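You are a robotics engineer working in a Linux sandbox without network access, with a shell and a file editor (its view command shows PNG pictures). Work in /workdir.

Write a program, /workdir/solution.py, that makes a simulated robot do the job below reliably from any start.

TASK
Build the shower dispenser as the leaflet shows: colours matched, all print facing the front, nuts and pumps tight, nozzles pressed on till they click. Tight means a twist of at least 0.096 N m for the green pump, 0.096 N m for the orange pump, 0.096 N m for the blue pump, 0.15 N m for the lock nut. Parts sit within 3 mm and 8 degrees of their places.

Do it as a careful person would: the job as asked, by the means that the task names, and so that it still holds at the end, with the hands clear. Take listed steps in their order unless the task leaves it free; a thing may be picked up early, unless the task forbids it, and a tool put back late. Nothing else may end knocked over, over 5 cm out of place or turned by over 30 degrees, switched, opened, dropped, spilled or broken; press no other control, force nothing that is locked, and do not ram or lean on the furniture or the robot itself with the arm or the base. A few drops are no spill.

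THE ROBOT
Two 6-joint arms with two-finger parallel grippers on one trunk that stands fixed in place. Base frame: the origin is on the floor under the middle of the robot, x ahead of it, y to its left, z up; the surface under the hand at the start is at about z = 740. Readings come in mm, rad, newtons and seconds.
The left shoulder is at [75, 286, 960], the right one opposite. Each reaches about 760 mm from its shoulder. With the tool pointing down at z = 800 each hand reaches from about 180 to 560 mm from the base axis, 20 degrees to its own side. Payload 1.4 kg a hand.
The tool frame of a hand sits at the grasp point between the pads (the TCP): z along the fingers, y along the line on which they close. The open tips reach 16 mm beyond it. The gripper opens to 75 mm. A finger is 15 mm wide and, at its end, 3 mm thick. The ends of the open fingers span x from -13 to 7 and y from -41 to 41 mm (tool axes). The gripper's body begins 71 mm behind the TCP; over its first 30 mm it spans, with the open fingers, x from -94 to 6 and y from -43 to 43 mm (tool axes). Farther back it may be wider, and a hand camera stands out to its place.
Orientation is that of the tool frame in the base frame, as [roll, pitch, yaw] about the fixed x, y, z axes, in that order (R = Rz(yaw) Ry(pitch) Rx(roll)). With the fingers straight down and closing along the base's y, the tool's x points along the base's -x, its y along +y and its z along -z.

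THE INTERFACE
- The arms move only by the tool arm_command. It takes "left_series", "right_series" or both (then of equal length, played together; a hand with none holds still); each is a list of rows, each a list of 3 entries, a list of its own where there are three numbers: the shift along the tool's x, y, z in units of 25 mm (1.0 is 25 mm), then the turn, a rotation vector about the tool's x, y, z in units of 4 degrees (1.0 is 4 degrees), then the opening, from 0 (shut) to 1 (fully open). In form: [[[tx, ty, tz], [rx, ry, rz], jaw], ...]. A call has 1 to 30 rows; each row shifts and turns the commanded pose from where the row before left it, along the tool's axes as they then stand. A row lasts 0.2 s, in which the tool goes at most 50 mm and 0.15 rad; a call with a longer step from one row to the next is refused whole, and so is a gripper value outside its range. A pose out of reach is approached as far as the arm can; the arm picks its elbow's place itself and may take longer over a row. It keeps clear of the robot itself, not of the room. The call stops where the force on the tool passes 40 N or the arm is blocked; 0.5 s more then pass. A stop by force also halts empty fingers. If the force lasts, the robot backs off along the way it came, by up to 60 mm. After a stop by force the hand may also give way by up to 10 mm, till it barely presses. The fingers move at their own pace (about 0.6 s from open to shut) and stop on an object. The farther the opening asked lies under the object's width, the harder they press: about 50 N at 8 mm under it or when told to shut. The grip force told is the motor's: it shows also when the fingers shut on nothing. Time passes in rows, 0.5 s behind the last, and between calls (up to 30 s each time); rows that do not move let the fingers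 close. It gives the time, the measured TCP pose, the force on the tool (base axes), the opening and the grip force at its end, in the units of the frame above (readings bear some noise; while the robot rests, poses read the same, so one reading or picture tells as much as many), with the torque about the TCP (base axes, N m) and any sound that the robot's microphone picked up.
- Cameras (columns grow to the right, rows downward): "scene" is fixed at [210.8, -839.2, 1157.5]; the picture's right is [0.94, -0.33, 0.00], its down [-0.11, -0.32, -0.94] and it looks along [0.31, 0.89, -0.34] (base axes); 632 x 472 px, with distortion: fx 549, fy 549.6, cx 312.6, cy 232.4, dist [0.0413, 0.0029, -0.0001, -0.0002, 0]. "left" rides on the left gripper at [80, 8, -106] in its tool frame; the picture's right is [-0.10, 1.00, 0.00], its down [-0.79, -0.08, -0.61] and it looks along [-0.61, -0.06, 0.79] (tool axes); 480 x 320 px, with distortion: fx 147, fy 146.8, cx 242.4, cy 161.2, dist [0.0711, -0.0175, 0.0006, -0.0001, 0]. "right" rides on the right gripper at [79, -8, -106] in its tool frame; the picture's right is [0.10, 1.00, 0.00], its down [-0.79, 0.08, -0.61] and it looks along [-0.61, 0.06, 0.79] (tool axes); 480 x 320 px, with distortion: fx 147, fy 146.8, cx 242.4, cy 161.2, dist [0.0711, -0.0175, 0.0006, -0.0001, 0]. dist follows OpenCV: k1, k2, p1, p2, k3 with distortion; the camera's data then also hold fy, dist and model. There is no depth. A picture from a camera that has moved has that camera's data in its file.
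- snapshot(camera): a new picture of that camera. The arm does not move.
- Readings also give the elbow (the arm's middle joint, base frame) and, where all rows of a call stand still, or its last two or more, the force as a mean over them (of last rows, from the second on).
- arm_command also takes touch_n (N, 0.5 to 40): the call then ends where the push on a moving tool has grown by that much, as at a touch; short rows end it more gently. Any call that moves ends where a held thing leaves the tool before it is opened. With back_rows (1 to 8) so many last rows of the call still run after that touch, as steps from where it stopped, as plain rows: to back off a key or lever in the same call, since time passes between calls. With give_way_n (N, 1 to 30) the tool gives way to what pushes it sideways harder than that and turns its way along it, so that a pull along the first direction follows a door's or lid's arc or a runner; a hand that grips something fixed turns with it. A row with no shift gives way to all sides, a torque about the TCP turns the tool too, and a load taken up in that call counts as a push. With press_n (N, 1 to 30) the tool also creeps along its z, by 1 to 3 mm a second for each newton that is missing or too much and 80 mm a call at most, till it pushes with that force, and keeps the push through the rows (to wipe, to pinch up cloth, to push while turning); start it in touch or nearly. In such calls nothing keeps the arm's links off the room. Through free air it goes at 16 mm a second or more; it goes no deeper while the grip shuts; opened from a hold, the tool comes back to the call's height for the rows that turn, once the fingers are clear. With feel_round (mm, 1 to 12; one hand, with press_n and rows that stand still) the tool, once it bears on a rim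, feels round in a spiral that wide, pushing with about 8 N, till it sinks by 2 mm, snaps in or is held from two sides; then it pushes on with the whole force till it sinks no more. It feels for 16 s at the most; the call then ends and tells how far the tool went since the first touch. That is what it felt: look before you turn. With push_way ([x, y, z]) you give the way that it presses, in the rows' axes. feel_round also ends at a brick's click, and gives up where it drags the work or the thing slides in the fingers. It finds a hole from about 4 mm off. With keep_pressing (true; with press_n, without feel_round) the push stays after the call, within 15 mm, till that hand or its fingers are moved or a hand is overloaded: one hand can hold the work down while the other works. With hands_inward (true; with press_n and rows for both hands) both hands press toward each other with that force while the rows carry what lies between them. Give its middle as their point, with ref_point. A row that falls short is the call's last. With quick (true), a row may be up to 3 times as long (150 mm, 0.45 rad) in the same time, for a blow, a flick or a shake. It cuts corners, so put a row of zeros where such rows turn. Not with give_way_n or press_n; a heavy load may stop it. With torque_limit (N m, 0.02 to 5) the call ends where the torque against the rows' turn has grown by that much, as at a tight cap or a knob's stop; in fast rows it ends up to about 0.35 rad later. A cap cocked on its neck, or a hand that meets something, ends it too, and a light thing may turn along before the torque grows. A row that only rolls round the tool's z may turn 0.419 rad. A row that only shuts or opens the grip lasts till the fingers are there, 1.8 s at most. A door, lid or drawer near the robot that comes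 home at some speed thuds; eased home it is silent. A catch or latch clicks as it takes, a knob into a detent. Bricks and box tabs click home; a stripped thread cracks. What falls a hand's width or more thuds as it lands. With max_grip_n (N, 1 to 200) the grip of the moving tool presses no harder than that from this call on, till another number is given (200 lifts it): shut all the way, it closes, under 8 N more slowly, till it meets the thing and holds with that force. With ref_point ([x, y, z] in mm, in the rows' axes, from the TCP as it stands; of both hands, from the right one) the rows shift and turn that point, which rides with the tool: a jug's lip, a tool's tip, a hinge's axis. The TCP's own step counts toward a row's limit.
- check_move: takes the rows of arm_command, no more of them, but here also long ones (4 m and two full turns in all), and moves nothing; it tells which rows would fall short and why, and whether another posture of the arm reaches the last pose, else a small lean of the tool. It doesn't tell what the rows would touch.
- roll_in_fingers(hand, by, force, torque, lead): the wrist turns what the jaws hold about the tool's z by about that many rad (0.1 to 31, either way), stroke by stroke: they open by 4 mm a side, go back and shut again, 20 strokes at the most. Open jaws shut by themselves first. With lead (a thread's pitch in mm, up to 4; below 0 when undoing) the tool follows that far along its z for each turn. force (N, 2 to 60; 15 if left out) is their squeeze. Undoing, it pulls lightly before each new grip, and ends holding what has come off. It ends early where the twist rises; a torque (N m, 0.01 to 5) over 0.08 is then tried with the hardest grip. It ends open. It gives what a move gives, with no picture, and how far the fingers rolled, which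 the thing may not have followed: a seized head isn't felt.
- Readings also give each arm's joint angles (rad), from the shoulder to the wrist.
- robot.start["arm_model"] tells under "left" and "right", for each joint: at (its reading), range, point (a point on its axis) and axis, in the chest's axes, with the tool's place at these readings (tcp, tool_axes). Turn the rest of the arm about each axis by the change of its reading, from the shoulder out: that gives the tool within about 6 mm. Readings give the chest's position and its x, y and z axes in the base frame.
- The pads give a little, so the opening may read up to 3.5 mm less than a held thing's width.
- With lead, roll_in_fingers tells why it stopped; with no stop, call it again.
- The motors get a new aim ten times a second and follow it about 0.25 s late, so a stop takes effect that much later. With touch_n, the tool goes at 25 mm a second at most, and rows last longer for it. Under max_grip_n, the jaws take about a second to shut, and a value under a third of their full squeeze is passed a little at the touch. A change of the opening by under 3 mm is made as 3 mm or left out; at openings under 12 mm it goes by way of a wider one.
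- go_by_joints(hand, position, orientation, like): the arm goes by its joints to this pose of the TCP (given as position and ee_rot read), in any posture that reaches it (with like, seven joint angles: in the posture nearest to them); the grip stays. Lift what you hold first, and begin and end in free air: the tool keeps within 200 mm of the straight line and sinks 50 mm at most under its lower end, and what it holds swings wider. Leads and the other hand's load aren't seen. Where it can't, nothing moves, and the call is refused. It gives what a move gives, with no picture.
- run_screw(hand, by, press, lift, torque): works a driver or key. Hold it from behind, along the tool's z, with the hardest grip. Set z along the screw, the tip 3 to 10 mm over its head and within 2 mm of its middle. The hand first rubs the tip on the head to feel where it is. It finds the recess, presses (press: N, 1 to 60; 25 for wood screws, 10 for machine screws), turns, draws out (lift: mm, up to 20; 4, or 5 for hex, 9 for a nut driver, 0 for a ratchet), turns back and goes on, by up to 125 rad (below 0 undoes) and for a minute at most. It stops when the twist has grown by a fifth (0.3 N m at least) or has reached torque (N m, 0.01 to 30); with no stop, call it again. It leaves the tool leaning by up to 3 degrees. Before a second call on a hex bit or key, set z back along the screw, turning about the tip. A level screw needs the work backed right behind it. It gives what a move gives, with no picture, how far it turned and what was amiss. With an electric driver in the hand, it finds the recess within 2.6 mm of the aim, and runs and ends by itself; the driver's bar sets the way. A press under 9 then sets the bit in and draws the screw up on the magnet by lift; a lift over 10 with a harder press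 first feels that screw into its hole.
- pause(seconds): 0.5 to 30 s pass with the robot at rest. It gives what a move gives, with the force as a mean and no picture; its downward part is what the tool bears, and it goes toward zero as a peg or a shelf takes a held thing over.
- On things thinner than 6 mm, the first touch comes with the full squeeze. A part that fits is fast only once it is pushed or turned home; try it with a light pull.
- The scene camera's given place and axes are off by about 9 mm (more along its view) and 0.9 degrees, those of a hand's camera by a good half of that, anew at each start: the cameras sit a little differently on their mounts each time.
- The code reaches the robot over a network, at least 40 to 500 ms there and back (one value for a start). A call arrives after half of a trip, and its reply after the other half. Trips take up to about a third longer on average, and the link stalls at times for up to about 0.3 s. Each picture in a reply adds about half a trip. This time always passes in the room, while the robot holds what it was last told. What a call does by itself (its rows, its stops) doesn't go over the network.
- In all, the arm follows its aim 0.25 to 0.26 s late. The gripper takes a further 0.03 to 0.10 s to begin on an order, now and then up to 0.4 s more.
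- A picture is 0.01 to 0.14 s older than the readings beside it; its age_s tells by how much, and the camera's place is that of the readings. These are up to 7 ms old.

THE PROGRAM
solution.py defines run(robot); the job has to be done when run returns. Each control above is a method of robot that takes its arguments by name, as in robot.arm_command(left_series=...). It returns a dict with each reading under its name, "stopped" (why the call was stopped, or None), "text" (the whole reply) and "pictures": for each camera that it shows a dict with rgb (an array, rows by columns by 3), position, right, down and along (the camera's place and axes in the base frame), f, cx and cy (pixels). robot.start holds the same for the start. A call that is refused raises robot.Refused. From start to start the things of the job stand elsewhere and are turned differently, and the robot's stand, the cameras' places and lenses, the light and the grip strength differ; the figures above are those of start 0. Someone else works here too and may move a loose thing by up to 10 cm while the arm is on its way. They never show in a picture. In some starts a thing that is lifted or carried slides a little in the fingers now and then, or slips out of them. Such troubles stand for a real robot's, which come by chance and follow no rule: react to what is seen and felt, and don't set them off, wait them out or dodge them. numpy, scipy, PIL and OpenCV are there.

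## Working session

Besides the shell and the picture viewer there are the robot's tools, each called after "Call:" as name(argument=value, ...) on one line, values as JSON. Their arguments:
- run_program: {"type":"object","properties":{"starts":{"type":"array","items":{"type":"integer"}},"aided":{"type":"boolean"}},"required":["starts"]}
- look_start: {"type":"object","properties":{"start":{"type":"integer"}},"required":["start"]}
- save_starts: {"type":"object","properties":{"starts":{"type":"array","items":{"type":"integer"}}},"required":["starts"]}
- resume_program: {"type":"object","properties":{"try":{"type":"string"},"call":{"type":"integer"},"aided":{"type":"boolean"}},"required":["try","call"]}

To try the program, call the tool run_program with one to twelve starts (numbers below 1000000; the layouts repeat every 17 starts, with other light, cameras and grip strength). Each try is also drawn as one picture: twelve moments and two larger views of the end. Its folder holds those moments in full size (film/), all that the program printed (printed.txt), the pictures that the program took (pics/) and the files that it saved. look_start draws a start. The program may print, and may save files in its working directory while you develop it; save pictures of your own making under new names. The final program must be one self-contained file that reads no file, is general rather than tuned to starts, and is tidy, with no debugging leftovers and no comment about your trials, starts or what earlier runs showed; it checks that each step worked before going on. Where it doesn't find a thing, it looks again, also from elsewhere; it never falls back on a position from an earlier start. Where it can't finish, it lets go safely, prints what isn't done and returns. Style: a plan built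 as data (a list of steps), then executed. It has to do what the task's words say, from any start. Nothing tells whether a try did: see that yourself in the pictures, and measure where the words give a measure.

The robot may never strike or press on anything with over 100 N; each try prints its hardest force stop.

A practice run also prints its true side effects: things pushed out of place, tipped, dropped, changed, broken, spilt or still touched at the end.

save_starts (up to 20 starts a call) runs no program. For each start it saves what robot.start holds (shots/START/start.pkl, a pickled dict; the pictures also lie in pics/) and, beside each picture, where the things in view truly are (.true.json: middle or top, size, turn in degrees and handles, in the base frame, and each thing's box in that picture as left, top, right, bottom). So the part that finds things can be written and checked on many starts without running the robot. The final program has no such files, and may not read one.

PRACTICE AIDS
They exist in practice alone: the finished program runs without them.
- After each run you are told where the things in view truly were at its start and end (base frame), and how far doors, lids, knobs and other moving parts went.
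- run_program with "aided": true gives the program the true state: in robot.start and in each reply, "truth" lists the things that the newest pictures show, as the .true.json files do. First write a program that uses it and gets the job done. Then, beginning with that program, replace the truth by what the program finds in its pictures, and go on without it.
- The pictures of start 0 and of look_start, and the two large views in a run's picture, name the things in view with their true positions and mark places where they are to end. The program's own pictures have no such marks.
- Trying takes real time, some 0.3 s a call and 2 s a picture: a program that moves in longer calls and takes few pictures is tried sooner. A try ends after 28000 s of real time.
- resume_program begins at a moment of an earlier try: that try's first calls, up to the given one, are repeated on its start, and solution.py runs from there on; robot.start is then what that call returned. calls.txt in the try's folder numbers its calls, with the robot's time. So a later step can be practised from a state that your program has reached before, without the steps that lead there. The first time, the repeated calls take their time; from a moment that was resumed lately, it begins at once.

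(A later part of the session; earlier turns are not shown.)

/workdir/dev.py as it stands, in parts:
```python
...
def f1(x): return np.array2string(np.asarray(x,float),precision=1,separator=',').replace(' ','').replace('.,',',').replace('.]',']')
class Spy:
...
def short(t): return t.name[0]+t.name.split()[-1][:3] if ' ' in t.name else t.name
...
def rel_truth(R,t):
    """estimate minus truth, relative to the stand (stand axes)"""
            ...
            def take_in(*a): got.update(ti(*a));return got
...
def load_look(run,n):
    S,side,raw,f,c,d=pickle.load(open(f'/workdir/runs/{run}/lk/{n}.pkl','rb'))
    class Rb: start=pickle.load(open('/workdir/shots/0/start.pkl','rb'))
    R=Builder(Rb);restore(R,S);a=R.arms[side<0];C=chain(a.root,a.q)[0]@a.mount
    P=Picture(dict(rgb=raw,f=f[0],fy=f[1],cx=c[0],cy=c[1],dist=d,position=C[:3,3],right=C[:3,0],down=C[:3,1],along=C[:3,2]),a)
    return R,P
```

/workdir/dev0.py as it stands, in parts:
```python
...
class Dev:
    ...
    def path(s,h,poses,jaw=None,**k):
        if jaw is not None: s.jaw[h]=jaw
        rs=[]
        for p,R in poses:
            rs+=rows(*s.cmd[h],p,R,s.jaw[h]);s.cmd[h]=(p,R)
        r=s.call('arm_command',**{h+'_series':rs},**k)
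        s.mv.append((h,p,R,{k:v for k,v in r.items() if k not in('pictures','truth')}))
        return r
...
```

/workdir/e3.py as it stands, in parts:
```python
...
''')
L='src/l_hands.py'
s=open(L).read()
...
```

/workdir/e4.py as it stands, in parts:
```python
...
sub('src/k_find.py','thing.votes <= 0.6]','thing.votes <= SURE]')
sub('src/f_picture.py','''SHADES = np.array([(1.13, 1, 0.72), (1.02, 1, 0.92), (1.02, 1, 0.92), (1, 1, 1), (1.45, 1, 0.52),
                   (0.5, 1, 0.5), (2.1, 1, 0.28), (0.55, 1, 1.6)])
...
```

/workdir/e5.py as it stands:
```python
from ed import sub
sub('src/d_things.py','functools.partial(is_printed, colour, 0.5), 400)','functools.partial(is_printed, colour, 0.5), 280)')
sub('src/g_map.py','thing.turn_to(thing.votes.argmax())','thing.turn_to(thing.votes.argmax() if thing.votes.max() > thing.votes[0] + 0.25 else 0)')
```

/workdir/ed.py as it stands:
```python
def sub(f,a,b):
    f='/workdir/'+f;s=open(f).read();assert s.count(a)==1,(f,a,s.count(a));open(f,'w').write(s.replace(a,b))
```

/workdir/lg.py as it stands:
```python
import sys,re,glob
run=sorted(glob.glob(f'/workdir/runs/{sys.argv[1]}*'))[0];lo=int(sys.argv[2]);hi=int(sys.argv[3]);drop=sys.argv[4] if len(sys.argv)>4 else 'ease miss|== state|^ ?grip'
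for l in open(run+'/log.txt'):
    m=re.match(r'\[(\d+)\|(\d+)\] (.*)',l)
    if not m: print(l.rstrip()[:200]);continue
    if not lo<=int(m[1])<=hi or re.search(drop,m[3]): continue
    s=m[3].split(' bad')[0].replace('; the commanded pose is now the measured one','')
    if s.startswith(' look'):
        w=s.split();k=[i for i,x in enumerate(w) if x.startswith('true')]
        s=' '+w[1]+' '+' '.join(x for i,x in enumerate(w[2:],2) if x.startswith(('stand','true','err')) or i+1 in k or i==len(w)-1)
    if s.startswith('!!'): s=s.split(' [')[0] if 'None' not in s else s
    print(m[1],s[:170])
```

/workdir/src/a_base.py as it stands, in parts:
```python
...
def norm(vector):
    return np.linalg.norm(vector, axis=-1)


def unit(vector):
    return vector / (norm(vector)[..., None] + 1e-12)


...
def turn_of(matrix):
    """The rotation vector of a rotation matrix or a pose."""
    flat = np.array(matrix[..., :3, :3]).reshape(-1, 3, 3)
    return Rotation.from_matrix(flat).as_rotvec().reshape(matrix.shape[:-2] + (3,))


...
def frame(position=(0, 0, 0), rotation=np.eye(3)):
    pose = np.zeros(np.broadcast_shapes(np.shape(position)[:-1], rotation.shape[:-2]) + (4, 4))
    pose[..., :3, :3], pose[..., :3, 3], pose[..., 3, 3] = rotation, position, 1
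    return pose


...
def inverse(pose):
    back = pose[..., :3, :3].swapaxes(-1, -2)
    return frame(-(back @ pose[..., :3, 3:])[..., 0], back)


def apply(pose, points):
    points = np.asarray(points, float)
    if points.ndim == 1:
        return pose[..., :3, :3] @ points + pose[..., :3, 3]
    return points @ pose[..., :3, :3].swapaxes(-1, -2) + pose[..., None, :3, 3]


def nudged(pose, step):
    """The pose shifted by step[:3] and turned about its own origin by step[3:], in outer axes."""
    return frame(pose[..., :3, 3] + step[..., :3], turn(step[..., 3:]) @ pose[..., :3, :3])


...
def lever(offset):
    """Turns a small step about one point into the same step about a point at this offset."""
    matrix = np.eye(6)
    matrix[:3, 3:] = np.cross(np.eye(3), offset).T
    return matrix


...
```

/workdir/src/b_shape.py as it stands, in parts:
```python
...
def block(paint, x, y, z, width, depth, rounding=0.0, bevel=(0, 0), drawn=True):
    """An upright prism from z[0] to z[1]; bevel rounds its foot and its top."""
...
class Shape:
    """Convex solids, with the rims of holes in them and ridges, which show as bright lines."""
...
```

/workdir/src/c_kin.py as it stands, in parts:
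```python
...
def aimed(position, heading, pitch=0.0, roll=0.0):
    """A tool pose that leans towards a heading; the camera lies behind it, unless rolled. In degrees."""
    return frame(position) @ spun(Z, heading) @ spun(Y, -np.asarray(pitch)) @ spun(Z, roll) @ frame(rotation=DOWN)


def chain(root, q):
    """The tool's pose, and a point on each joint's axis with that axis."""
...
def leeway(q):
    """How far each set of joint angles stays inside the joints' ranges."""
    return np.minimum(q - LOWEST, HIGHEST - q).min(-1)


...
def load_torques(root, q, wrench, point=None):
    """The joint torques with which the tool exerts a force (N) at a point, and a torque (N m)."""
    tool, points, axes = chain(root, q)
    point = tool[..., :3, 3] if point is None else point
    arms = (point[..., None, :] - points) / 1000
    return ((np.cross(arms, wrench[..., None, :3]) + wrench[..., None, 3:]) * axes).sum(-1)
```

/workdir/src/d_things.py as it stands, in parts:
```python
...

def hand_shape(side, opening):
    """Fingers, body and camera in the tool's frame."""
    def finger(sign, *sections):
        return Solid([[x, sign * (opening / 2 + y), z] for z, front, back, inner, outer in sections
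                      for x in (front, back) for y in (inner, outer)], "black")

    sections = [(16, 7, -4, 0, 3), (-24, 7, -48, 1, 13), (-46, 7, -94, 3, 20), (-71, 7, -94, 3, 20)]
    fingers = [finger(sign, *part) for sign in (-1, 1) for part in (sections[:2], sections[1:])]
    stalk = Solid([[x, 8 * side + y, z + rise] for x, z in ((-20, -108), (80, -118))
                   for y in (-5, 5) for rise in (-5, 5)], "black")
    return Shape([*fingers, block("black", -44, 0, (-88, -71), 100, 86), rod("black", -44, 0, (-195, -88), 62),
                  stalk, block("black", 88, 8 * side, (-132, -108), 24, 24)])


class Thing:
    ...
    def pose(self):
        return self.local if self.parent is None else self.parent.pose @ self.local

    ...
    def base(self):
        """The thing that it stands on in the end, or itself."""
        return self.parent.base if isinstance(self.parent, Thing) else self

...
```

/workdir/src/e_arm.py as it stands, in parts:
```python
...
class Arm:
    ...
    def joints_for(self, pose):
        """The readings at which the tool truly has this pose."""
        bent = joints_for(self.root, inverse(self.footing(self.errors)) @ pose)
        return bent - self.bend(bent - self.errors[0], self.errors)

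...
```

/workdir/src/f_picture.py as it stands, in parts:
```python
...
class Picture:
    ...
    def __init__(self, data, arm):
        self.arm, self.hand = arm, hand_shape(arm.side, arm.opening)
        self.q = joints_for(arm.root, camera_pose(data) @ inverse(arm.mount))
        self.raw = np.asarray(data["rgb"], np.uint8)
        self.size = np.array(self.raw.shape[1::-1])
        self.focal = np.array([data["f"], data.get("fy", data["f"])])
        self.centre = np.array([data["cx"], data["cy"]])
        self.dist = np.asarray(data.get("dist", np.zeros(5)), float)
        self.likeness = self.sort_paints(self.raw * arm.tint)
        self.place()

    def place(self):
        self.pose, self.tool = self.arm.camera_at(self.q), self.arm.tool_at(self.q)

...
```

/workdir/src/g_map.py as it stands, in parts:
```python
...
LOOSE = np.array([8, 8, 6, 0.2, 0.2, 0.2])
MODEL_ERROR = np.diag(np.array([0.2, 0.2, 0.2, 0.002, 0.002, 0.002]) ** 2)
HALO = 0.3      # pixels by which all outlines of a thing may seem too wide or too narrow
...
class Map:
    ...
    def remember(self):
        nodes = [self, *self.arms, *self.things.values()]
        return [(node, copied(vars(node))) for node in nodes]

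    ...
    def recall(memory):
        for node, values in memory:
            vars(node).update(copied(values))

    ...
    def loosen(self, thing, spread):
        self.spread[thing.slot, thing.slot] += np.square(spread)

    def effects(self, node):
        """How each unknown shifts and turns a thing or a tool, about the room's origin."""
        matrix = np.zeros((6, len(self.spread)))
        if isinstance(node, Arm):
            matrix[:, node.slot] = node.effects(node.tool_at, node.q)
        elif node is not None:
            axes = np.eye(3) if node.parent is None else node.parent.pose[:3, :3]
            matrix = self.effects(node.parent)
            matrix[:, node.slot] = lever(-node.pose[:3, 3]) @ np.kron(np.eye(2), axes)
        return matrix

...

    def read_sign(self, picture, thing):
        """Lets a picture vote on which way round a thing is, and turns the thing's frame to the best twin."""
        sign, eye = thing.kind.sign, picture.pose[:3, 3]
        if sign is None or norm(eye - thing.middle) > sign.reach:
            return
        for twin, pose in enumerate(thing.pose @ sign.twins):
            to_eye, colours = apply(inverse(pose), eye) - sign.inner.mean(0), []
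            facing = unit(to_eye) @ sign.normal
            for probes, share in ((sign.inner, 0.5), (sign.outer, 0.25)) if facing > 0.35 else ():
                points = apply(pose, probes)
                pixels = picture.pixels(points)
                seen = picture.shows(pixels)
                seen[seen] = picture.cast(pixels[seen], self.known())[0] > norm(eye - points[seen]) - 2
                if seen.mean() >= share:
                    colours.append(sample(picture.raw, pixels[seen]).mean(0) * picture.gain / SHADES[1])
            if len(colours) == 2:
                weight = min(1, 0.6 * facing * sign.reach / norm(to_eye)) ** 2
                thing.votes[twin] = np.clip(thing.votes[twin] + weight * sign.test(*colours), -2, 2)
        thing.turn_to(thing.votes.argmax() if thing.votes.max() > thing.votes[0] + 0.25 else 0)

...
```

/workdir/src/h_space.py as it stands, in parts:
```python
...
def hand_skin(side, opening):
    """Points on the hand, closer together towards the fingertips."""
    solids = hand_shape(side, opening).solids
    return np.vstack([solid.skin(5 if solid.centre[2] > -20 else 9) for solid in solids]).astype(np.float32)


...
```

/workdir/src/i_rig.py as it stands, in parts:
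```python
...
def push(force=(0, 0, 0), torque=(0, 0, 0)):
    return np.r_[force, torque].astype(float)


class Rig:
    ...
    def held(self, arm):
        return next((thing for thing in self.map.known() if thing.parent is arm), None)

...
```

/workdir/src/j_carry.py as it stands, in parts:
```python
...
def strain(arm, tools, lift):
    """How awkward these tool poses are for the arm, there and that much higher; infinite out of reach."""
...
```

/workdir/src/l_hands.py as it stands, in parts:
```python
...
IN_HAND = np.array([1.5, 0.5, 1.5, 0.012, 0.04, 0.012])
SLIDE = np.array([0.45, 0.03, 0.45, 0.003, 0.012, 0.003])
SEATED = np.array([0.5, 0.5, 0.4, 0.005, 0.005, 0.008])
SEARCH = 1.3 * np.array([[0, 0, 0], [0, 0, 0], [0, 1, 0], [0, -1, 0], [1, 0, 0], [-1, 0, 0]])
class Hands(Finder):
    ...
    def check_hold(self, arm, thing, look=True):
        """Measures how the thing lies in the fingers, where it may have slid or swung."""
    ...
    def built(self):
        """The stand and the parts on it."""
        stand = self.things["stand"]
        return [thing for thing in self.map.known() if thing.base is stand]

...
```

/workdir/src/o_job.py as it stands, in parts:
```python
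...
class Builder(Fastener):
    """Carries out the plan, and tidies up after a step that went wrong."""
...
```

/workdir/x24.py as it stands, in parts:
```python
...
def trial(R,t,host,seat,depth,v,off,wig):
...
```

```bash
cd /workdir; python3 lg.py 022_start1 453 544 | cut -c1-150 | grep -v "^.*grip" | head -90; python3 lg.py 022_start0 544 580 | cut -c1-150 | head -40
```

```text
453  r stand:.86 bpum:.93 true[62.2,8.2,91]y11t0 err[0.2,-0.2,1.4]
453 STEP green nozzle
453 take green nozzle right [316.7,-366.6,740] head -3 pitch 10 w 21.2
455  r gnoz:.94 true[166.1,-160.5,9]y-19t0 err[-0,1,1]
459  r gnoz:.72 true[163.5,-158.7,55]y-18t0 err[0,0.6,1]
461  r stand:.78 gnoz:.79 true[-60.9,-3.3,185]y2t3 err[-1,-0.5,0.9]
461 insert green nozzle
463  r stand:.71 gnoz:.74 true[-61.2,-4.3,172]y2t3 err[-0.3,-0.2,1.1]
465  scrub (1.0, 0.5) miss [4.7,3.3,7.7] [0.6,-1.3,0.2]
466  scrub (2.0, 0.5) miss [-0.2,1.8,5.6] [0.2,-0.2,0.3]
468  r stand:.68 gnoz:.77 true[-61.9,-3.1,177]y2t1 err[-0.1,-0.7,1.1]
470  r stand:.76 gnoz:.76 true[-61.6,-2.1,173]y2t1 err[-0.6,-0.7,1]
472  r stand:.72 gnoz:.73 true[-61.2,-4.3,171]y2t0 err[-0.3,-0.4,1.9]
474  scrub (1.0, 0.5) miss [0.1,0.5,5.8] [0.1,-0.4,0.1]
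475  scrub (2.0, 0.5) miss [-1,0.8,5.2] [0.1,0,0.1]
477  r stand:.70 gnoz:.76 true[-60.9,-3.3,175]y2t1 err[-0.4,-1.2,1.2]
479  r stand:.79 gnoz:.81 true[-60.7,-2.4,175]y2t1 err[-0.7,-0.2,1.1]
481  scrub (1.0, 0.5) miss [-0.4,-0.2,5.6] [0.2,0,0]
482  scrub (2.0, 0.5) miss [-1.1,0.7,5.3] [0.2,0,0.2]
484  r stand:.81 gnoz:.77 true[-61.4,-1.2,177]y2t1 err[-0.2,-1.3,1.1]
486  r stand:.76 gnoz:.77 true[-60.9,-3.3,174]y1t1 err[-0.7,-1.4,0.8]
488  scrub (1.0, 0.5) miss [0.3,1.4,5.6] [0.1,-0.4,0.2]
489  scrub (2.0, 0.5) miss [-0.2,1.1,5.1] [0.3,-0,0.2]
491 !! arm_command None ['heard: snap']
495  r stand:.79 bpum:.85 true[62.2,8.2,91]y11t0 err[-0.4,-0.2,1.3]
495 STEP orange nozzle
495 take orange nozzle right [399.3,-436.7,739.9] head -7 pitch 30 w 21.2
497  r onoz:.89 true[254.3,-98.2,9]y-23t0 err[0.4,-1.5,1.3]
501  r onoz:.73 true[252.6,-96.7,55]y-22t0 err[-1.2,-1.2,1.2]
503  r stand:.77 onoz:.76 true[-1.2,-0.7,183]y1t1 err[-1,-1.2,1.3]
503 insert orange nozzle
505  r stand:.81 onoz:.75 true[-0.3,-1,172]y1t0 err[-0.3,-1,1.3]
507  r stand:.78 onoz:.75 true[-0.8,-2.9,172]y1t1 err[0.1,-1.5,1.2]
509  scrub (1.0, 0.5) miss [6.2,2.2,7.8] [0.4,-1.6,-0]
510  scrub (2.0, 0.5) miss [6.9,3.6,8.2] [0.7,-1.7,0.2]
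512  r stand:.81 onoz:.75 true[0.4,-2.2,175]y1t1 err[-0.7,-1.6,1.6]
514  scrub (1.0, 0.5) miss [-1,0.6,5.1] [-0.1,0.1,0.1]
517 !! arm_command None ['heard: snap']
521  r stand:.76 bpum:.96 true[62.2,8.2,91]y11t0 err[-0.3,-0.2,1.2]
521 STEP blue nozzle
521 take blue nozzle right [396.2,-342.1,740] head -11 pitch 20 w 21.2
523  r bnoz:.77 true[164.6,-77.2,9]y-11t0 err[0.2,-0.1,0.6]
527  r bnoz:.72 true[162,-75.5,54]y-10t0 err[-1.1,0.5,0.3]
529  r stand:.79 bnoz:.63 true[60.6,-1.7,185]y2t1 err[-0.6,0.2,0]
529 insert blue nozzle
531  r stand:.77 bnoz:.73 true[61.6,-2,175]y2t1 err[-1.3,0,-0.4]
533  r stand:.76 bnoz:.75 true[60.4,-2.7,174]y2t1 err[-0.8,0.2,0.1]
535  r stand:.76 bnoz:.74 true[62.5,-2.3,176]y2t1 err[-1.4,0.1,-0.3]
537  r stand:.78 bnoz:.75 true[61.1,-3.9,174]y2t1 err[-0.7,0.3,0.6]
540 !! arm_command None ['heard: snap']
544  r stand:.77 bnoz:.99 true[62,-4.2,158]y2t1 err[-0.8,0.3,-0.4]
544  r stand:.81 bpum:.93 true[62,7,91]y-47t0 err[1.1,1,0.9]
544 STEP green nozzle
544 take green nozzle right [473.4,-317.9,740.3] head -15 pitch 40 w 21.2
546  r gnoz:.73 true[263,5,9]y0t0 err[0.9,2.9,-0.2]
551  r gnoz:.68 true[259,3,50]y0t0 err[-1.1,2.6,-0.6]
553  r stand:.97 gnoz:.73 true[-49,6,184]y90t3 err[-0.6,-0.1,0.2]
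553 insert green nozzle
555  r stand:.98 gnoz:.66 true[-52,4,172]y91t3 err[0.7,-0.1,0.3]
557  r stand:.97 gnoz:.78 true[-52,6,168]y91t3 err[0.4,-0.8,0.4]
559  r stand:.98 gnoz:.69 true[-51,7,173]y91t2 err[0.5,-0,-0.3]
561  r stand:.97 gnoz:.67 true[-50,7,171]y91t3 err[0.6,-0.6,-0.4]
563  scrub (1.0, 0.5) miss [2.3,4.7,7] [1.2,-1.5,0.4]
564  scrub (2.0, 0.5) miss [2.9,5.9,7.1] [1.5,-1.6,0.4]
566  r stand:.98 gnoz:.62 true[-52,5,172]y92t3 err[1.4,-0.6,-0.5]
568  r stand:.98 gnoz:.61 true[-52,7,172]y91t3 err[1.3,0,0.2]
570  r stand:.98 gnoz:.78 true[-51,7,170]y91t4 err[0.9,-0,-0.4]
572  r stand:.98 gnoz:.63 true[-51,8,170]y91t3 err[1.1,-0.6,0.3]
574  scrub (1.0, 0.5) miss [0,2.9,5.1] [0.7,-0.7,0.4]
575  scrub (2.0, 0.5) miss [-0.1,2.9,5] [0.9,-0.7,0.4]
578 !! arm_command stopped in row 4 (right hand): the arm was blocked
578 TROUBLE green nozzle the right arm was stopped: stopped in row 4 (right hand): the arm was blocked ['click_on', 'press_on', 'follow', 'send']
579 !! go_by_joints None ['stops so far: 1']
579 STEP green nozzle
580 !! arm_command None ['stops so far: 1']
```

```bash
cd /workdir; cat > t9.py <<'E'
from dev import *
class Rb: start=pickle.load(open('shots/0/start.pkl','rb'))
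R=Builder(Rb);a=R.arms[1]
for x,y in((400,-60),(400,-200),(440,0),(470,0),(470,-200),(500,0),(500,-200),(520,-60)):
    out=[]
    for p in(-15,-5,0,10,20,30,40):
        T=aimed((x+8,y,TABLE+160),np.arange(-30,31,15),p);q=a.joints_for(T);c=strain(a,T,45);k=c.argmin()
        d=load_torques(a.root,q[k],push(-Z),apply(chain(a.root,q[k])[0],PAD))/STIFFNESS
        off=norm((chain(a.root,q[k]+30*d)[0]-chain(a.root,q[k])[0])[:3,3])/30
        out.append(f'{p}:{c[k]:.1f}/{off:.1f}/{leeway(q[k]+30*d):.2f}')
    print(x,y,*out)
E
python3 t9.py; cat dry.py drop.py
```

```text
400 -60 -15:inf/3.4/0.28 -5:1.6/3.0/0.34 0:1.2/3.0/0.37 10:0.5/3.1/0.51 20:0.4/4.1/0.65 30:0.4/5.3/0.80 40:0.4/6.5/0.85
400 -200 -15:inf/2.8/0.42 -5:0.8/2.3/0.49 0:0.6/2.2/0.52 10:0.3/2.6/0.63 20:0.2/3.7/0.73 30:0.2/4.9/0.81 40:0.2/6.1/0.61
440 0 -15:inf/3.8/-0.11 -5:inf/3.6/-0.10 0:inf/3.7/-0.02 10:inf/3.8/0.15 20:0.7/4.6/0.49 30:0.6/5.8/0.69 40:0.6/7.0/0.88
470 0 -15:inf/3.8/-0.11 -5:inf/3.7/-0.10 0:inf/3.7/-0.10 10:inf/3.8/-0.09 20:1.0/4.8/0.40 30:0.7/6.0/0.63 40:0.6/7.2/0.84
470 -200 -15:inf/3.5/0.08 -5:inf/3.0/0.27 0:1.7/2.9/0.34 10:0.5/3.2/0.50 20:0.4/4.1/0.64 30:0.4/5.3/0.79 40:0.4/6.5/0.88
500 0 -15:inf/3.8/-0.11 -5:inf/3.7/-0.10 0:inf/3.7/-0.10 10:inf/3.9/-0.09 20:inf/4.3/-0.09 30:0.8/6.2/0.56 40:0.7/7.4/0.79
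500 -200 -15:inf/3.5/-0.12 -5:inf/3.3/0.05 0:inf/3.2/0.20 10:0.9/3.5/0.40 20:0.5/4.4/0.58 30:0.5/5.5/0.75 40:0.4/6.7/0.93
520 -60 -15:inf/3.7/-0.12 -5:inf/3.5/-0.11 0:inf/3.6/-0.10 10:inf/3.9/-0.09 20:2.0/4.9/0.35 30:0.7/6.1/0.60 40:0.7/7.3/0.82
# kinematic dry run of the whole job on the true layouts
from lay import *
class Dry(Builder):
    t=0;looks=0;log=None;hits=None;width=0
    def call(s,c,**a): s.t+=.75;return None
    def look(s,arm,*w): s.t+=.4;s.looks+=1;s.fits={t:1 for t in s.things.values()};return True
    def follow(s,arm,path,lead):
        path=np.array(path);n=len(path);s.t+=.75+.2*n
        if leeway(path).min()<0: s.log.append(f'LIMIT{leeway(path).min():.2f}')
        if s.check:
            pts=s.skin(arm)[::3];qs=np.vstack([arm.q,path]);qs=np.vstack([qs[1:],(qs[1:]+qs[:-1])/2]);W=apply(arm.tool_at(qs),pts).reshape(-1,3);nh=len(hand_skin(arm.side,30))//3
            hand=np.tile(np.arange(len(pts))<nh-30,len(qs))
            for th in s.map.known():
                if th.parent is arm: continue
                m=(norm(W-th.middle)<th.kind.radius)&(hand|s.moving)
                if m.any() and (d:=depth_in(th.kind,apply(inverse(th.pose),W[m])))>.3: s.log.append(f'HIT {short(th)} {d:.0f}')
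        arm.q=arm.aim=path[-1]
    moving=False;check=False
    def drive(s,*a,**k): s.moving=True;super().drive(*a,**k);s.moving=False
    def ease(s,arm,pose,*a,**k):
        if pose[2,3]<arm.pose[2,3]-1 and (l:=s.held(arm)) and hasattr(s,'floor'): pose=shifted(pose,Z*max(0,s.floor-(pose@l.local)[2,3]))
        super().ease(arm,pose,*a,**k)
    def insert(s,t,h,seat,d): s.floor=(h.pose@seat)[2,3];super().insert(t,h,seat,d)
    def settle(s,arm,pose,*a,**k): s.ease(arm,pose,*a,**k)
    def relax(s,arm): s.t+=1.1
    def grip(s,arm,o,n=200): arm.jaw=o/75;arm.opening=o if o else s.width;s.t+=1.2
    def close_on(s,t,arm,g):
        s.width=g.width;s.floor=TABLE;T=t.pose@g.pose;s.log.append(f"{short(t)}:{arm.name[0].upper()}{round(np.arccos(-T[2,2])/DEG)}")
        arm.opening=min(g.width+16,75);return super().close_on(t,arm,g)
    def set_down(s,t,p): s.log.append('park');s.floor=p[2,3];super().set_down(t,p)
    def slide_along(s,st,pl): s.ghosts+=list(pose_at(pl[::3]));super().slide_along(st,pl);s.log.append(f'>{f1(st.pose[:2,3].round())}{yaw_of(st.pose)/DEG:.0f}')
    def winding(s,a,w): r=super().winding(a,w);s.log.append(f'w{r.arm.name[0].upper()}{r.pitch}/{r.arc:.0f}');s.turned=0;r.arm.opening=w+16;return r
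    def stroke(s,axis,th,w,back,arc):
        s.turned+=arc;s.t+=2.4+.2*(back+arc)/22;w.arm.opening=th.width;w.arm.q=w.arm.aim=w.arm.joints_for(grasps_round(axis,th.width,[w.heading-arc],w.pitch)[0]);return s.turned>360*th.turns
    def press_on(s,t): s.t+=3
def dry(st,check=False,edit=None,stages=None):
    R=world(st,Dry);R.log=[];R.ghosts=[];R.check=check;t0=time.time()
    for a in R.arms: a.q=a.aim=a.resting
    R.astray=False
    for t in R.things.values(): t.votes[0]=2
    if edit: edit(R)
    im0=R
    left=R.carry_out(PLAN[:stages])
    print(st,f'{R.t:.0f}s {R.looks}pics cpu{time.time()-t0:.0f}',*R.log,'LEFT' if left else '',*[s.part for s in left[:1]],flush=True);return R
if __name__=='__main__':
    sts=eval(sys.argv[1]);stages=int(sys.argv[2]);ims=[]
    for st in sts:
        R=dry(st,len(sys.argv)>3,stages=stages);ims.append(draw(R,R.ghosts))
    mont(ims,4,labels=list(sts))
# kinematic test of taking fallen things to their seats
from dry import *
def trial(part,k,seed,st=1):
    rng=np.random.default_rng(seed);R=world(st,Dry);R.log=[];R.ghosts=[];R.astray=False
    for a in R.arms: a.q=a.aim=a.resting
    for t in R.things.values(): t.votes[0]=2
    S=R.things['stand'];S.local=pose_at(np.array([rng.uniform(405,450),rng.uniform(-60,60),FACING]))
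    for stage in PLAN[1:]:
        if any(s.part==part for s in stage): step=[s for s in stage if s.part==part][0];break
        for s in stage: R.map.put(R.things[s.part],R.things[s.host].pose@s.seats[0],SEATED,R.things[s.host])
    t=R.things[part];sp=R.space(t);rest_=t.kind.rests[k] if k>=0 else t.kind.rests[0]@t.kind.sign.twins[1]
    while True:
        p=frame((rng.uniform(270,520),rng.uniform(-330,330),0),about(Z,rng.uniform(0,6.28)))@rest_
        if sp.room(shifted(p[None],2*Z),kind_skin(t.kind))[0]>=16: break
    t.local=p;t0=time.time()
    try: R.bring(step);ok=True
    except Trouble as e: ok=False;R.log.append(str(e)[:22])
    return ok,f"{p[0,3]:.0f},{p[1,3]:.0f} "+' '.join(x.split(':')[-1] for x in R.log if x!='park')+f' {time.time()-t0:.0f}s'
if __name__=='__main__':
    for part,k in eval(sys.argv[1]):
        rs=[trial(part,k,seed) for seed in range(int(sys.argv[2]))];print(part,k,sum(r[0] for r in rs),'|',' | '.join(r[1] for r in rs),flush=True)
```

```bash
cd /workdir; for s in 0 1; do grep -E "STEP|stroke|winding" runs/022_start$s/log.txt | awk '/STEP/{printf "\n%s %s:",$3,$4} /winding/{printf " [%s %s %s]",$3,$4,$6} /stroke/{printf " %.2f",$5}' | grep -E "nut|pump"; done; grep -A12 "STEP orange pump" runs/022_start1/log.txt | cut -c1-140 | head -3;  grep -E "stroke" runs/022_start1/log.txt | tail -8; sed -n 1,12p runs/022_start1/printed.txt; ls runs/022_start1
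```

```text
first nut: [left 10 150.0] -0.01 -0.00 -0.05 -0.02 -0.02 -0.02 0.01 -0.01 -0.01 0.03 -0.01 0.00 0.02 0.01 -0.00 0.18 0.47
second nut: [right 0 232.5] 0.01 -0.00 0.10 -0.01 -0.02 -0.04 0.02 -0.03 -0.08 0.22 0.27
green pump: [right 30 150.0] -0.09 -0.07 -0.07 -0.08 0.12 0.26
orange pump: [right 10 210.0] -0.04 -0.05 -0.06 0.21 0.20
blue pump: [right 10 217.5] -0.06 -0.03 -0.05 0.19 0.13
first nut: [right 0 232.5] -0.05 -0.03 -0.03 -0.05 -0.01 0.00 0.01 0.02 0.03 0.46 0.25
second nut: [right 0 225.0] 0.03 -0.03 -0.00 0.01 -0.01 -0.01 0.01 -0.00 -0.01 0.37 0.34
green pump: [right 0 232.5] -0.05 -0.06 -0.04 0.00
green pump: [right 0 232.5] 0.22 0.24
orange pump: [right 0 232.5] -0.01 -0.03 -0.02 0.20 0.25
blue pump: [right 0 232.5] -0.01 0.01 -0.01 0.29 0.19
[350|774] STEP orange pump
[350|774] take orange pump right [505.3,-364.5,749.8] head -1 pitch 30 w 31.8
[352|780]  look r opum:.85 true[217.2,33.9,77]y-15t0 err[0.1,-0.1,0.9] bad
[382|845]  stroke 232 twist -0.019 lag 0.12 tq 0.00 open 31.0 pad [0.2,-2,3.9]
[383|851]  stroke 232 twist 0.195 lag 0.32 tq 0.23 open 31.2 pad [0.1,-0.9,3.2]
[384|856]  stroke 45 twist 0.249 lag 0.39 tq 0.27 open 30.9 pad [-0.5,-0.6,4.6]
[445|964]  stroke 232 twist -0.007 lag 0.12 tq 0.03 open 30.7 pad [-0.7,0.1,6.3]
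[446|970]  stroke 232 twist 0.007 lag 0.11 tq 0.06 open 31.0 pad [-0.3,-0.2,3.5]
[447|977]  stroke 232 twist -0.011 lag 0.09 tq 0.05 open 31.0 pad [0.3,-0.5,3.2]
[448|983]  stroke 232 twist 0.286 lag 0.40 tq 0.33 open 31.0 pad [-1.5,-0.5,4.3]
[449|988]  stroke 45 twist 0.189 lag 0.25 tq 0.29 open 31.0 pad [-2.1,1,5]
bar, attempt 1: the bar did not go all the way down
bar, attempt 2: the bar did not go all the way down
green pump, attempt 1: the right arm was stopped: stopped in row 19 (right hand): the held thing left the tool; the commanded pose is now the measured one
left 0
calls.txt
film
film.png
lk
log.txt
pics
printed.txt
solution.py
st
```

```bash
cd /workdir; cp -r src old/src_024; cat ed.py; cat > e1.py <<'E'
from ed import sub
sub('src/d_things.py','''def hand_shape(side, opening):
    """Fingers, body and camera in the tool's frame."""''','''def hand_solids(side, opening):
    """Fingers, body, and last the camera with its stalk, in the tool's frame."""''')
sub('src/d_things.py','(-46, 7, -94, 3, 20)','(-50, 7, -93, 3, 20)')
sub('src/d_things.py','''    return Shape([*fingers, block("black", -44, 0, (-88, -71), 100, 86), rod("black", -44, 0, (-195, -88), 62),
                  stalk, block("black", 88, 8 * side, (-132, -108), 24, 24)])''','''    return [*fingers, block("black", -44, 0, (-88, -71), 100, 86), rod("black", -44, 0, (-195, -88), 62),
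            stalk, block("black", 86, 8 * side, (-128, -106), 20, 26)]''')
sub('src/f_picture.py','self.arm, self.hand = arm, hand_shape(arm.side, arm.opening)','self.arm, self.hand = arm, Shape(hand_solids(arm.side, arm.opening)[:-2])')
sub('src/h_space.py','solids = hand_shape(side, opening).solids','solids = hand_solids(side, opening)')
E
PYTHONPATH=. python3 e1.py; grep -n "hand_shape" *.py src/*.py | head; cat > t9.py <<'E'
from dev import *
def redo(run,ns,name):
    for n in ns:
        R,P=load_look(run,n);t=R.things[name];R.robot=type('r',(),dict(truth=pickle.load(open(f'runs/{run}/lk/{n}.tru','rb'))));R.picture=P
        R.map.loosen(t,SLIDE);R.fits=R.map.take_in(P,t);a=R.fits[t];R.check_hold(P.arm,t,look=False);print(n,a,R.fits[t],rel_truth(R,t))
redo('024_start273',[41,43,45,110],'green flask')
E
python3 t9.py
```

```text
def sub(f,a,b):
    f='/workdir/'+f;s=open(f).read();assert s.count(a)==1,(f,a,s.count(a));open(f,'w').write(s.replace(a,b))
e1.py:2:sub('src/d_things.py','''def hand_shape(side, opening):
e1.py:9:sub('src/f_picture.py','self.arm, self.hand = arm, hand_shape(arm.side, arm.opening)','self.arm, self.hand = arm, Shape(hand_solids(arm.side, arm.opening)[:-2])')
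e1.py:10:sub('src/h_space.py','solids = hand_shape(side, opening).solids','solids = hand_solids(side, opening)')
41 0.5661353925689756 0.5661353925689756 true[74.1,123.7,95]y83t1 err[1.1,1,7.2]
43 0.0 0.5207375343487519 true[-61.6,9.2,95]y1t2 err[0.2,-0.2,1.8]
45 0.0 0.539911371619051 true[-62.1,7.2,87]y1t1 err[-0.2,0.4,0.2]
110 None None true[3.9,-95.8,23]y81t90 err[91.1,-16.5,0.9]
```

```bash
cd /workdir; cat > e2.py <<'E'
from ed import sub
sub('src/g_map.py','''    def read_sign(self, picture, thing):''','''    def take_in_held(self, picture, load, *wanted):
        """The same with a load among the wanted things, which may have slid or swung in the fingers."""
        memory, trials = self.remember(), []
        for slide, doubt in ((1, 0), (8, 0.09), (25, 0.13)):
            if max((trial[0] for trial in trials), default=0) < 0.9 - doubt:
                self.recall(memory)
                self.loosen(load, slide * SLIDE)
                fits = self.take_in(picture, *wanted)
                trials.append((fits[load] - doubt if fits[load] else -doubt, fits, self.remember()))
        _, fits, memory = max(trials, key=lambda trial: trial[0])
        self.recall(memory)
        picture.place()
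        return fits

    def read_sign(self, picture, thing):''')
sub('src/g_map.py','''MODEL_ERROR =''','''SLIDE = np.array([0.45, 0.03, 0.45, 0.003, 0.012, 0.003])
MODEL_ERROR =''')
sub('src/l_hands.py','''SLIDE = np.array([0.45, 0.03, 0.45, 0.003, 0.012, 0.003])
''','')
E
PYTHONPATH=. python3 e2.py; cat > t10.py <<'E'
from dev import *
import re,collections
rng=np.random.default_rng(0);res=collections.defaultdict(list);t0=time.time()
for run in sys.argv[1].split(','):
  fs=sorted(int(os.path.basename(f)[:-4]) for f in glob.glob(f'runs/{run}/lk/*.pkl'))
  for n in fs[int(sys.argv[3])::int(sys.argv[2])]:
    S=pickle.load(open(f'runs/{run}/lk/{n}.pkl','rb'))[0]
    if not any(v[1] in('left','right') and k!='stand' for k,v in S['things'].items()): continue
    R,P=load_look(run,n);t=R.held(P.arm)
    if t is None: continue
    mem=R.map.remember();base=t.local;out=[]
    for k in range(3):
        R.map.recall(mem)
        down=t.parent.pose[2,:3]*[1,0,1]
        if k: t.local=nudged(base@frame(apply(inverse(base),PAD)),np.r_[down*rng.uniform(3,12)+rng.normal(0,1,3)*[1,0,1],0,rng.normal(0,.1 if k==2 else .02),0])@frame(-apply(inverse(base),PAD))
        f=R.map.take_in_held(P,t,t)[t];e=max(norm(apply(t.local,t.kind.corners)-apply(base,t.kind.corners)));res[t.name.split()[-1],k].append(e)
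        out.append(f'{f or 0:.2f}/{e:.1f}')
    if max(res[t.name.split()[-1],k][-1] for k in range(3))>3: print(run[4:],n,short(t),*out,end=' | ')
print()
for k,v in sorted(res.items()): print(k,len(v),f1(np.percentile(v,[50,80,100])))
print(time.time()-t0)
E
python3 t10.py 022_start0,022_start1,024_start273 3 0
```

```text
start0 39 bnoz 0.67/4.9 0.71/7.8 0.63/4.9 | start0 121 ofla 0.70/0.1 0.71/3.7 0.73/8.4 | start0 139 bfla 0.77/0.5 0.77/2.2 0.81/11.2 | start0 159 gnam 0.79/0.5 0.82/3.1 0.88/5.2 | start0 165 gnam 0.59/0.4 0.65/62.3 0.60/5.0 | start0 174 gnam 0.77/63.2 0.66/5.0 0.52/64.2 | start0 186 gnam 0.62/0.7 0.65/62.6 0.63/6.1 | start0 192 gnam 0.72/0.9 0.65/3.1 0.54/4.3 | start0 201 gnam 0.68/0.7 0.68/3.8 0.64/50.9 | start0 210 gnam 0.74/0.6 0.80/63.3 0.74/4.2 | start0 220 gnam 0.83/0.5 0.64/62.0 0.50/61.5 | start0 226 gnam 0.75/0.7 0.78/52.7 0.86/61.8 | start0 235 gnam 0.64/0.8 0.65/3.7 0.56/62.2 | start0 254 onam 0.72/0.7 0.64/4.6 0.68/3.0 | start0 260 onam 0.70/0.2 0.72/5.0 0.60/50.2 | start0 269 onam 0.77/0.8 0.90/62.3 0.71/3.6 | start0 289 bnam 0.59/0.6 0.48/50.1 0.56/50.2 | start0 295 bnam 0.87/52.2 0.78/63.1 0.80/63.2 | start0 304 bnam 0.67/0.5 0.60/50.2 0.56/50.4 | start0 341 fnut 0.71/0.2 0.77/17.4 0.72/15.8 | start0 347 fnut 0.62/0.2 0.63/2.9 0.64/3.1 | start0 428 gpum 0.70/1.0 0.70/3.0 0.67/9.9 | start0 464 opum 0.77/1.4 0.82/2.2 0.69/18.2 | start0 470 opum 0.78/0.6 0.80/1.6 0.77/3.0 | start0 477 opum 0.78/12.9 0.62/5.8 0.80/12.7 | start0 483 opum 0.89/5.3 0.82/5.4 0.83/4.7 | start0 511 bpum 0.75/0.6 0.79/1.9 0.84/12.4 | start0 524 bpum 0.77/0.8 0.86/3.0 0.73/9.1 | start0 581 gnoz 0.66/0.3 0.59/0.8 0.49/14.5 | start0 587 gnoz 0.57/0.2 0.62/7.2 0.66/1.1 | start1 94 gnam 0.87/0.8 0.89/2.2 0.88/3.9 | start1 100 gnam 0.80/0.8 0.58/2.9 0.78/5.1 | start1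 127 onam 0.90/0.9 0.76/61.2 0.78/61.1 | start1 148 bnam 0.77/0.5 0.78/50.0 0.78/50.0 | start1 181 bar 0.85/3.6 0.84/4.0 0.84/4.0 | start1 217 fnut 0.82/0.1 0.78/5.8 0.72/4.7 | start1 255 snut 0.70/0.1 0.66/9.2 0.70/4.9 | start1 261 snut 0.93/0.1 0.76/11.5 0.83/3.4 | start1 295 gpum 0.67/1.0 0.71/4.2 0.81/14.4 | start1 301 gpum 0.81/0.6 0.83/1.8 0.71/15.3 | start1 308 gpum 0.85/4.2 0.84/5.1 0.85/6.6 | start1 321 gpum 0.78/22.7 0.80/23.0 0.77/22.9 | start1 327 gpum 0.72/1.4 0.74/7.4 0.65/6.7 | start1 365 opum 0.87/2.7 0.81/3.6 0.85/6.4 | start1 371 opum 0.78/0.8 0.77/2.1 0.78/12.9 | start1 406 bpum 0.89/5.6 0.85/5.0 0.87/6.7 | start1 412 bpum 0.87/4.8 0.87/5.0 0.87/4.9 | start1 421 bpum 0.81/27.2 0.79/27.6 0.52/15.0 | start1 425 bpum 0.71/2.7 0.75/6.3 0.79/4.0 | start1 434 bpum 0.75/1.1 0.88/6.1 0.87/5.0 | start1 461 gnoz 0.76/0.5 0.75/5.2 0.76/6.3 | start1 470 gnoz 0.74/0.2 0.73/4.0 0.73/5.2 | start1 503 onoz 0.76/0.6 0.77/2.8 0.86/4.5 | start1 512 onoz 0.76/0.5 0.77/2.9 0.80/4.0 | start1 527 bnoz 0.72/0.2 0.70/3.5 0.70/4.1 | start1 533 bnoz 0.75/0.1 0.77/2.0 0.72/3.7 | start273 45 gfla 0.52/7.4 0.53/7.3 0.52/7.3 | start273 51 gfla 0.52/10.4 0.52/10.2 0.53/10.5 | start273 60 gfla 0.57/9.4 0.57/9.1 0.56/8.5 | start273 72 gfla 0.49/11.8 0.50/11.7 0.49/11.7 | start273 78 gfla 0.59/46.6 0.59/46.4 0.59/46.3 | start273 87 gfla 0.58/29.3 0.58/28.9 0.00/10.4 | start273 97 gfla 0.69/56.0 0.70/57.7 0.69/57.9 | start273 108 ofla 0.80/0.3 0.74/3.3 0.73/4.0 | start273 144 ofla 0.54/0.4 0.56/6.6 0.00/23.0 | start273 215 gnam 0.65/0.3 0.67/0.7 0.74/3.4 | start273 268 bnam 0.81/0.4 0.68/13.3 0.66/10.1 | start273 291 bar 0.79/0.2 0.79/0.5 0.66/7.4 | 
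('bar', 0) 7 [0.1,0.2,3.6]
('bar', 1) 7 [0.2,0.5,4]
('bar', 2) 7 [0.2,3.2,7.4]
('flask', 0) 23 [0.4,10,56]
('flask', 1) 23 [2.8,9.7,57.7]
('flask', 2) 23 [2.9,10.9,57.9]
('nameplate', 0) 23 [0.7,0.9,63.2]
('nameplate', 1) 23 [13.3,62.1,63.3]
('nameplate', 2) 23 [10.1,61.3,64.2]
('nozzle', 0) 13 [0.2,0.5,4.9]
('nozzle', 1) 13 [2.9,4.7,7.8]
('nozzle', 2) 13 [4,5.1,14.5]
('nut', 0) 7 [0.2,0.3,1.2]
('nut', 1) 7 [5.8,11,17.4]
('nut', 2) 7 [3.4,4.9,15.8]
('pump', 0) 24 [1.2,5,27.2]
('pump', 1) 24 [3.3,5.9,27.6]
('pump', 2) 24 [6.7,13.5,22.9]
157.32922887802124
```

```bash
cd /workdir; cat > e3.py <<'E'
from ed import sub
sub('src/g_map.py','''SLIDE = np.array([0.45, 0.03, 0.45, 0.003, 0.012, 0.003])
''','''SLIDE = np.array([0.2, 0.03, 0.45, 0.002, 0.01, 0.002])     # between the pads; z is up, y the closing line
''')
sub('src/g_map.py','''    def effects(self, node):''','''    def loosen_held(self, thing, spread):
        """Lets a held thing slide between the pads and swing about them."""
        up = unit(thing.parent.pose[2, :3] * [1, 0, 1])
        ways = lever(thing.local[:3, 3] - PAD) @ np.kron(np.eye(2), np.c_[np.cross(Y, up), Y, up]) * spread
        self.spread[np.ix_(thing.slot, thing.slot)] += ways @ ways.T

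    def effects(self, node):''')
sub('src/g_map.py','self.loosen(load, slide * SLIDE)','self.loosen_held(load, SLIDE * slide ** np.array([1, 0.5, 1, 0.5, 1, 0.5]))')
E
PYTHONPATH=. python3 e3.py; cat > t10.py <<'E'
from dev import *
import re,collections
rng=np.random.default_rng(0);res=collections.defaultdict(list);t0=time.time()
for run in sys.argv[1].split(','):
  fs=sorted(int(os.path.basename(f)[:-4]) for f in glob.glob(f'runs/{run}/lk/*.pkl'))
  for n in fs[int(sys.argv[3])::int(sys.argv[2])]:
    S=pickle.load(open(f'runs/{run}/lk/{n}.pkl','rb'))[0]
    if not any(v[1] in('left','right') and k!='stand' for k,v in S['things'].items()) or not os.path.exists(f'runs/{run}/lk/{n}.tru'): continue
    R,P=load_look(run,n);t=R.held(P.arm)
    if t is None or norm((t.middle-R.things['stand'].middle)[:2])>130: continue
    R.robot=type('r',(),dict(truth=pickle.load(open(f'runs/{run}/lk/{n}.tru','rb'))));t.votes[0]=2
    err=lambda:np.array(eval(rel_truth(R,t).split('err')[1]))
    try: e0=err()
    except Exception: continue
    if norm(e0)>3: continue
    mem=R.map.remember();base=t.local;out=[]
    for k in range(3):
        R.map.recall(mem);pad=frame(apply(inverse(base),PAD))
        down=t.parent.pose[2,:3]*[1,0,1]
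        if k: t.local=nudged(base@pad,np.r_[down*rng.uniform(3,12)+rng.normal(0,.7,3)*[1,0,1],0,rng.normal(0,.1 if k==2 else .02),0])@inverse(pad)
        f=R.map.take_in_held(P,t,*R.built(),t)[t];e=norm(err());res[t.name.split()[-1],k].append((e,norm(e0),norm(turn_of(t.local@inverse(base)))/DEG))
        out.append(f'{f or 0:.2f}/{e:.1f}')
    if max(res[t.name.split()[-1],k][-1][0] for k in range(3))>4.5: print(run[4:],n,short(t),*out,end=' | ')
print()
for k,v in sorted(res.items()): v=np.array(v);print(k,len(v),f1(np.percentile(v[:,0],[50,80,100])),'was',f1(np.percentile(v[:,1],[50,80,100])),'turn',f1(np.percentile(v[:,2],[50,80,100])))
print(time.time()-t0)
E
ls runs/022_start0/lk | head -4; python3 t10.py 022_start0,022_start1,022_start8,024_start273,024_start137,024_start154,024_start205 3 0
```

```text
10.pkl
101.pkl
103.pkl
109.pkl
start137 46 gnam 0.72/1.2 0.72/12.7 0.74/12.7 | start137 74 gnam 0.78/1.8 0.70/12.4 0.77/2.4 | start137 124 gnam 0.78/1.4 0.73/1.7 0.71/12.1 | start137 152 gnam 0.69/1.2 0.66/1.6 0.72/12.0 | start137 233 gnam 0.00/2.0 0.00/4.8 0.00/5.8 | start154 61 gfla 0.60/1.0 0.55/0.9 0.00/10.0 | 
('bar', 0) 17 [0.9,1.6,2] was [0.8,1.6,1.9] turn [0.1,0.1,0.1]
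('bar', 1) 17 [1,1.6,2.4] was [0.8,1.6,1.9] turn [0.1,0.2,0.3]
('bar', 2) 17 [1,1.6,2.7] was [0.8,1.6,1.9] turn [0.1,0.1,0.2]
('flask', 0) 7 [1.4,1.7,2.3] was [1.5,1.6,2.1] turn [0.1,0.4,2.6]
('flask', 1) 7 [0.9,1.1,1.4] was [1.5,1.6,2.1] turn [2.6,2.9,3.2]
('flask', 2) 7 [1.2,2.9,10] was [1.5,1.6,2.1] turn [2.1,3,3.3]
('nameplate', 0) 20 [1.2,1.7,2.9] was [1.2,1.6,2.9] turn [0.2,0.4,0.9]
('nameplate', 1) 20 [1.7,2.3,12.7] was [1.2,1.6,2.9] turn [1.2,6.6,19.9]
('nameplate', 2) 20 [1.9,3.8,12.7] was [1.2,1.6,2.9] turn [3.6,6,12.7]
('nut', 0) 12 [2,2.5,3] was [1.9,2.5,2.9] turn [0.1,0.2,0.3]
('nut', 1) 12 [1.7,2.1,3.3] was [1.9,2.5,2.9] turn [0.7,1.2,3.1]
('nut', 2) 12 [1.8,2.1,3.4] was [1.9,2.5,2.9] turn [2.3,6.6,11.3]
85.56046080589294
```

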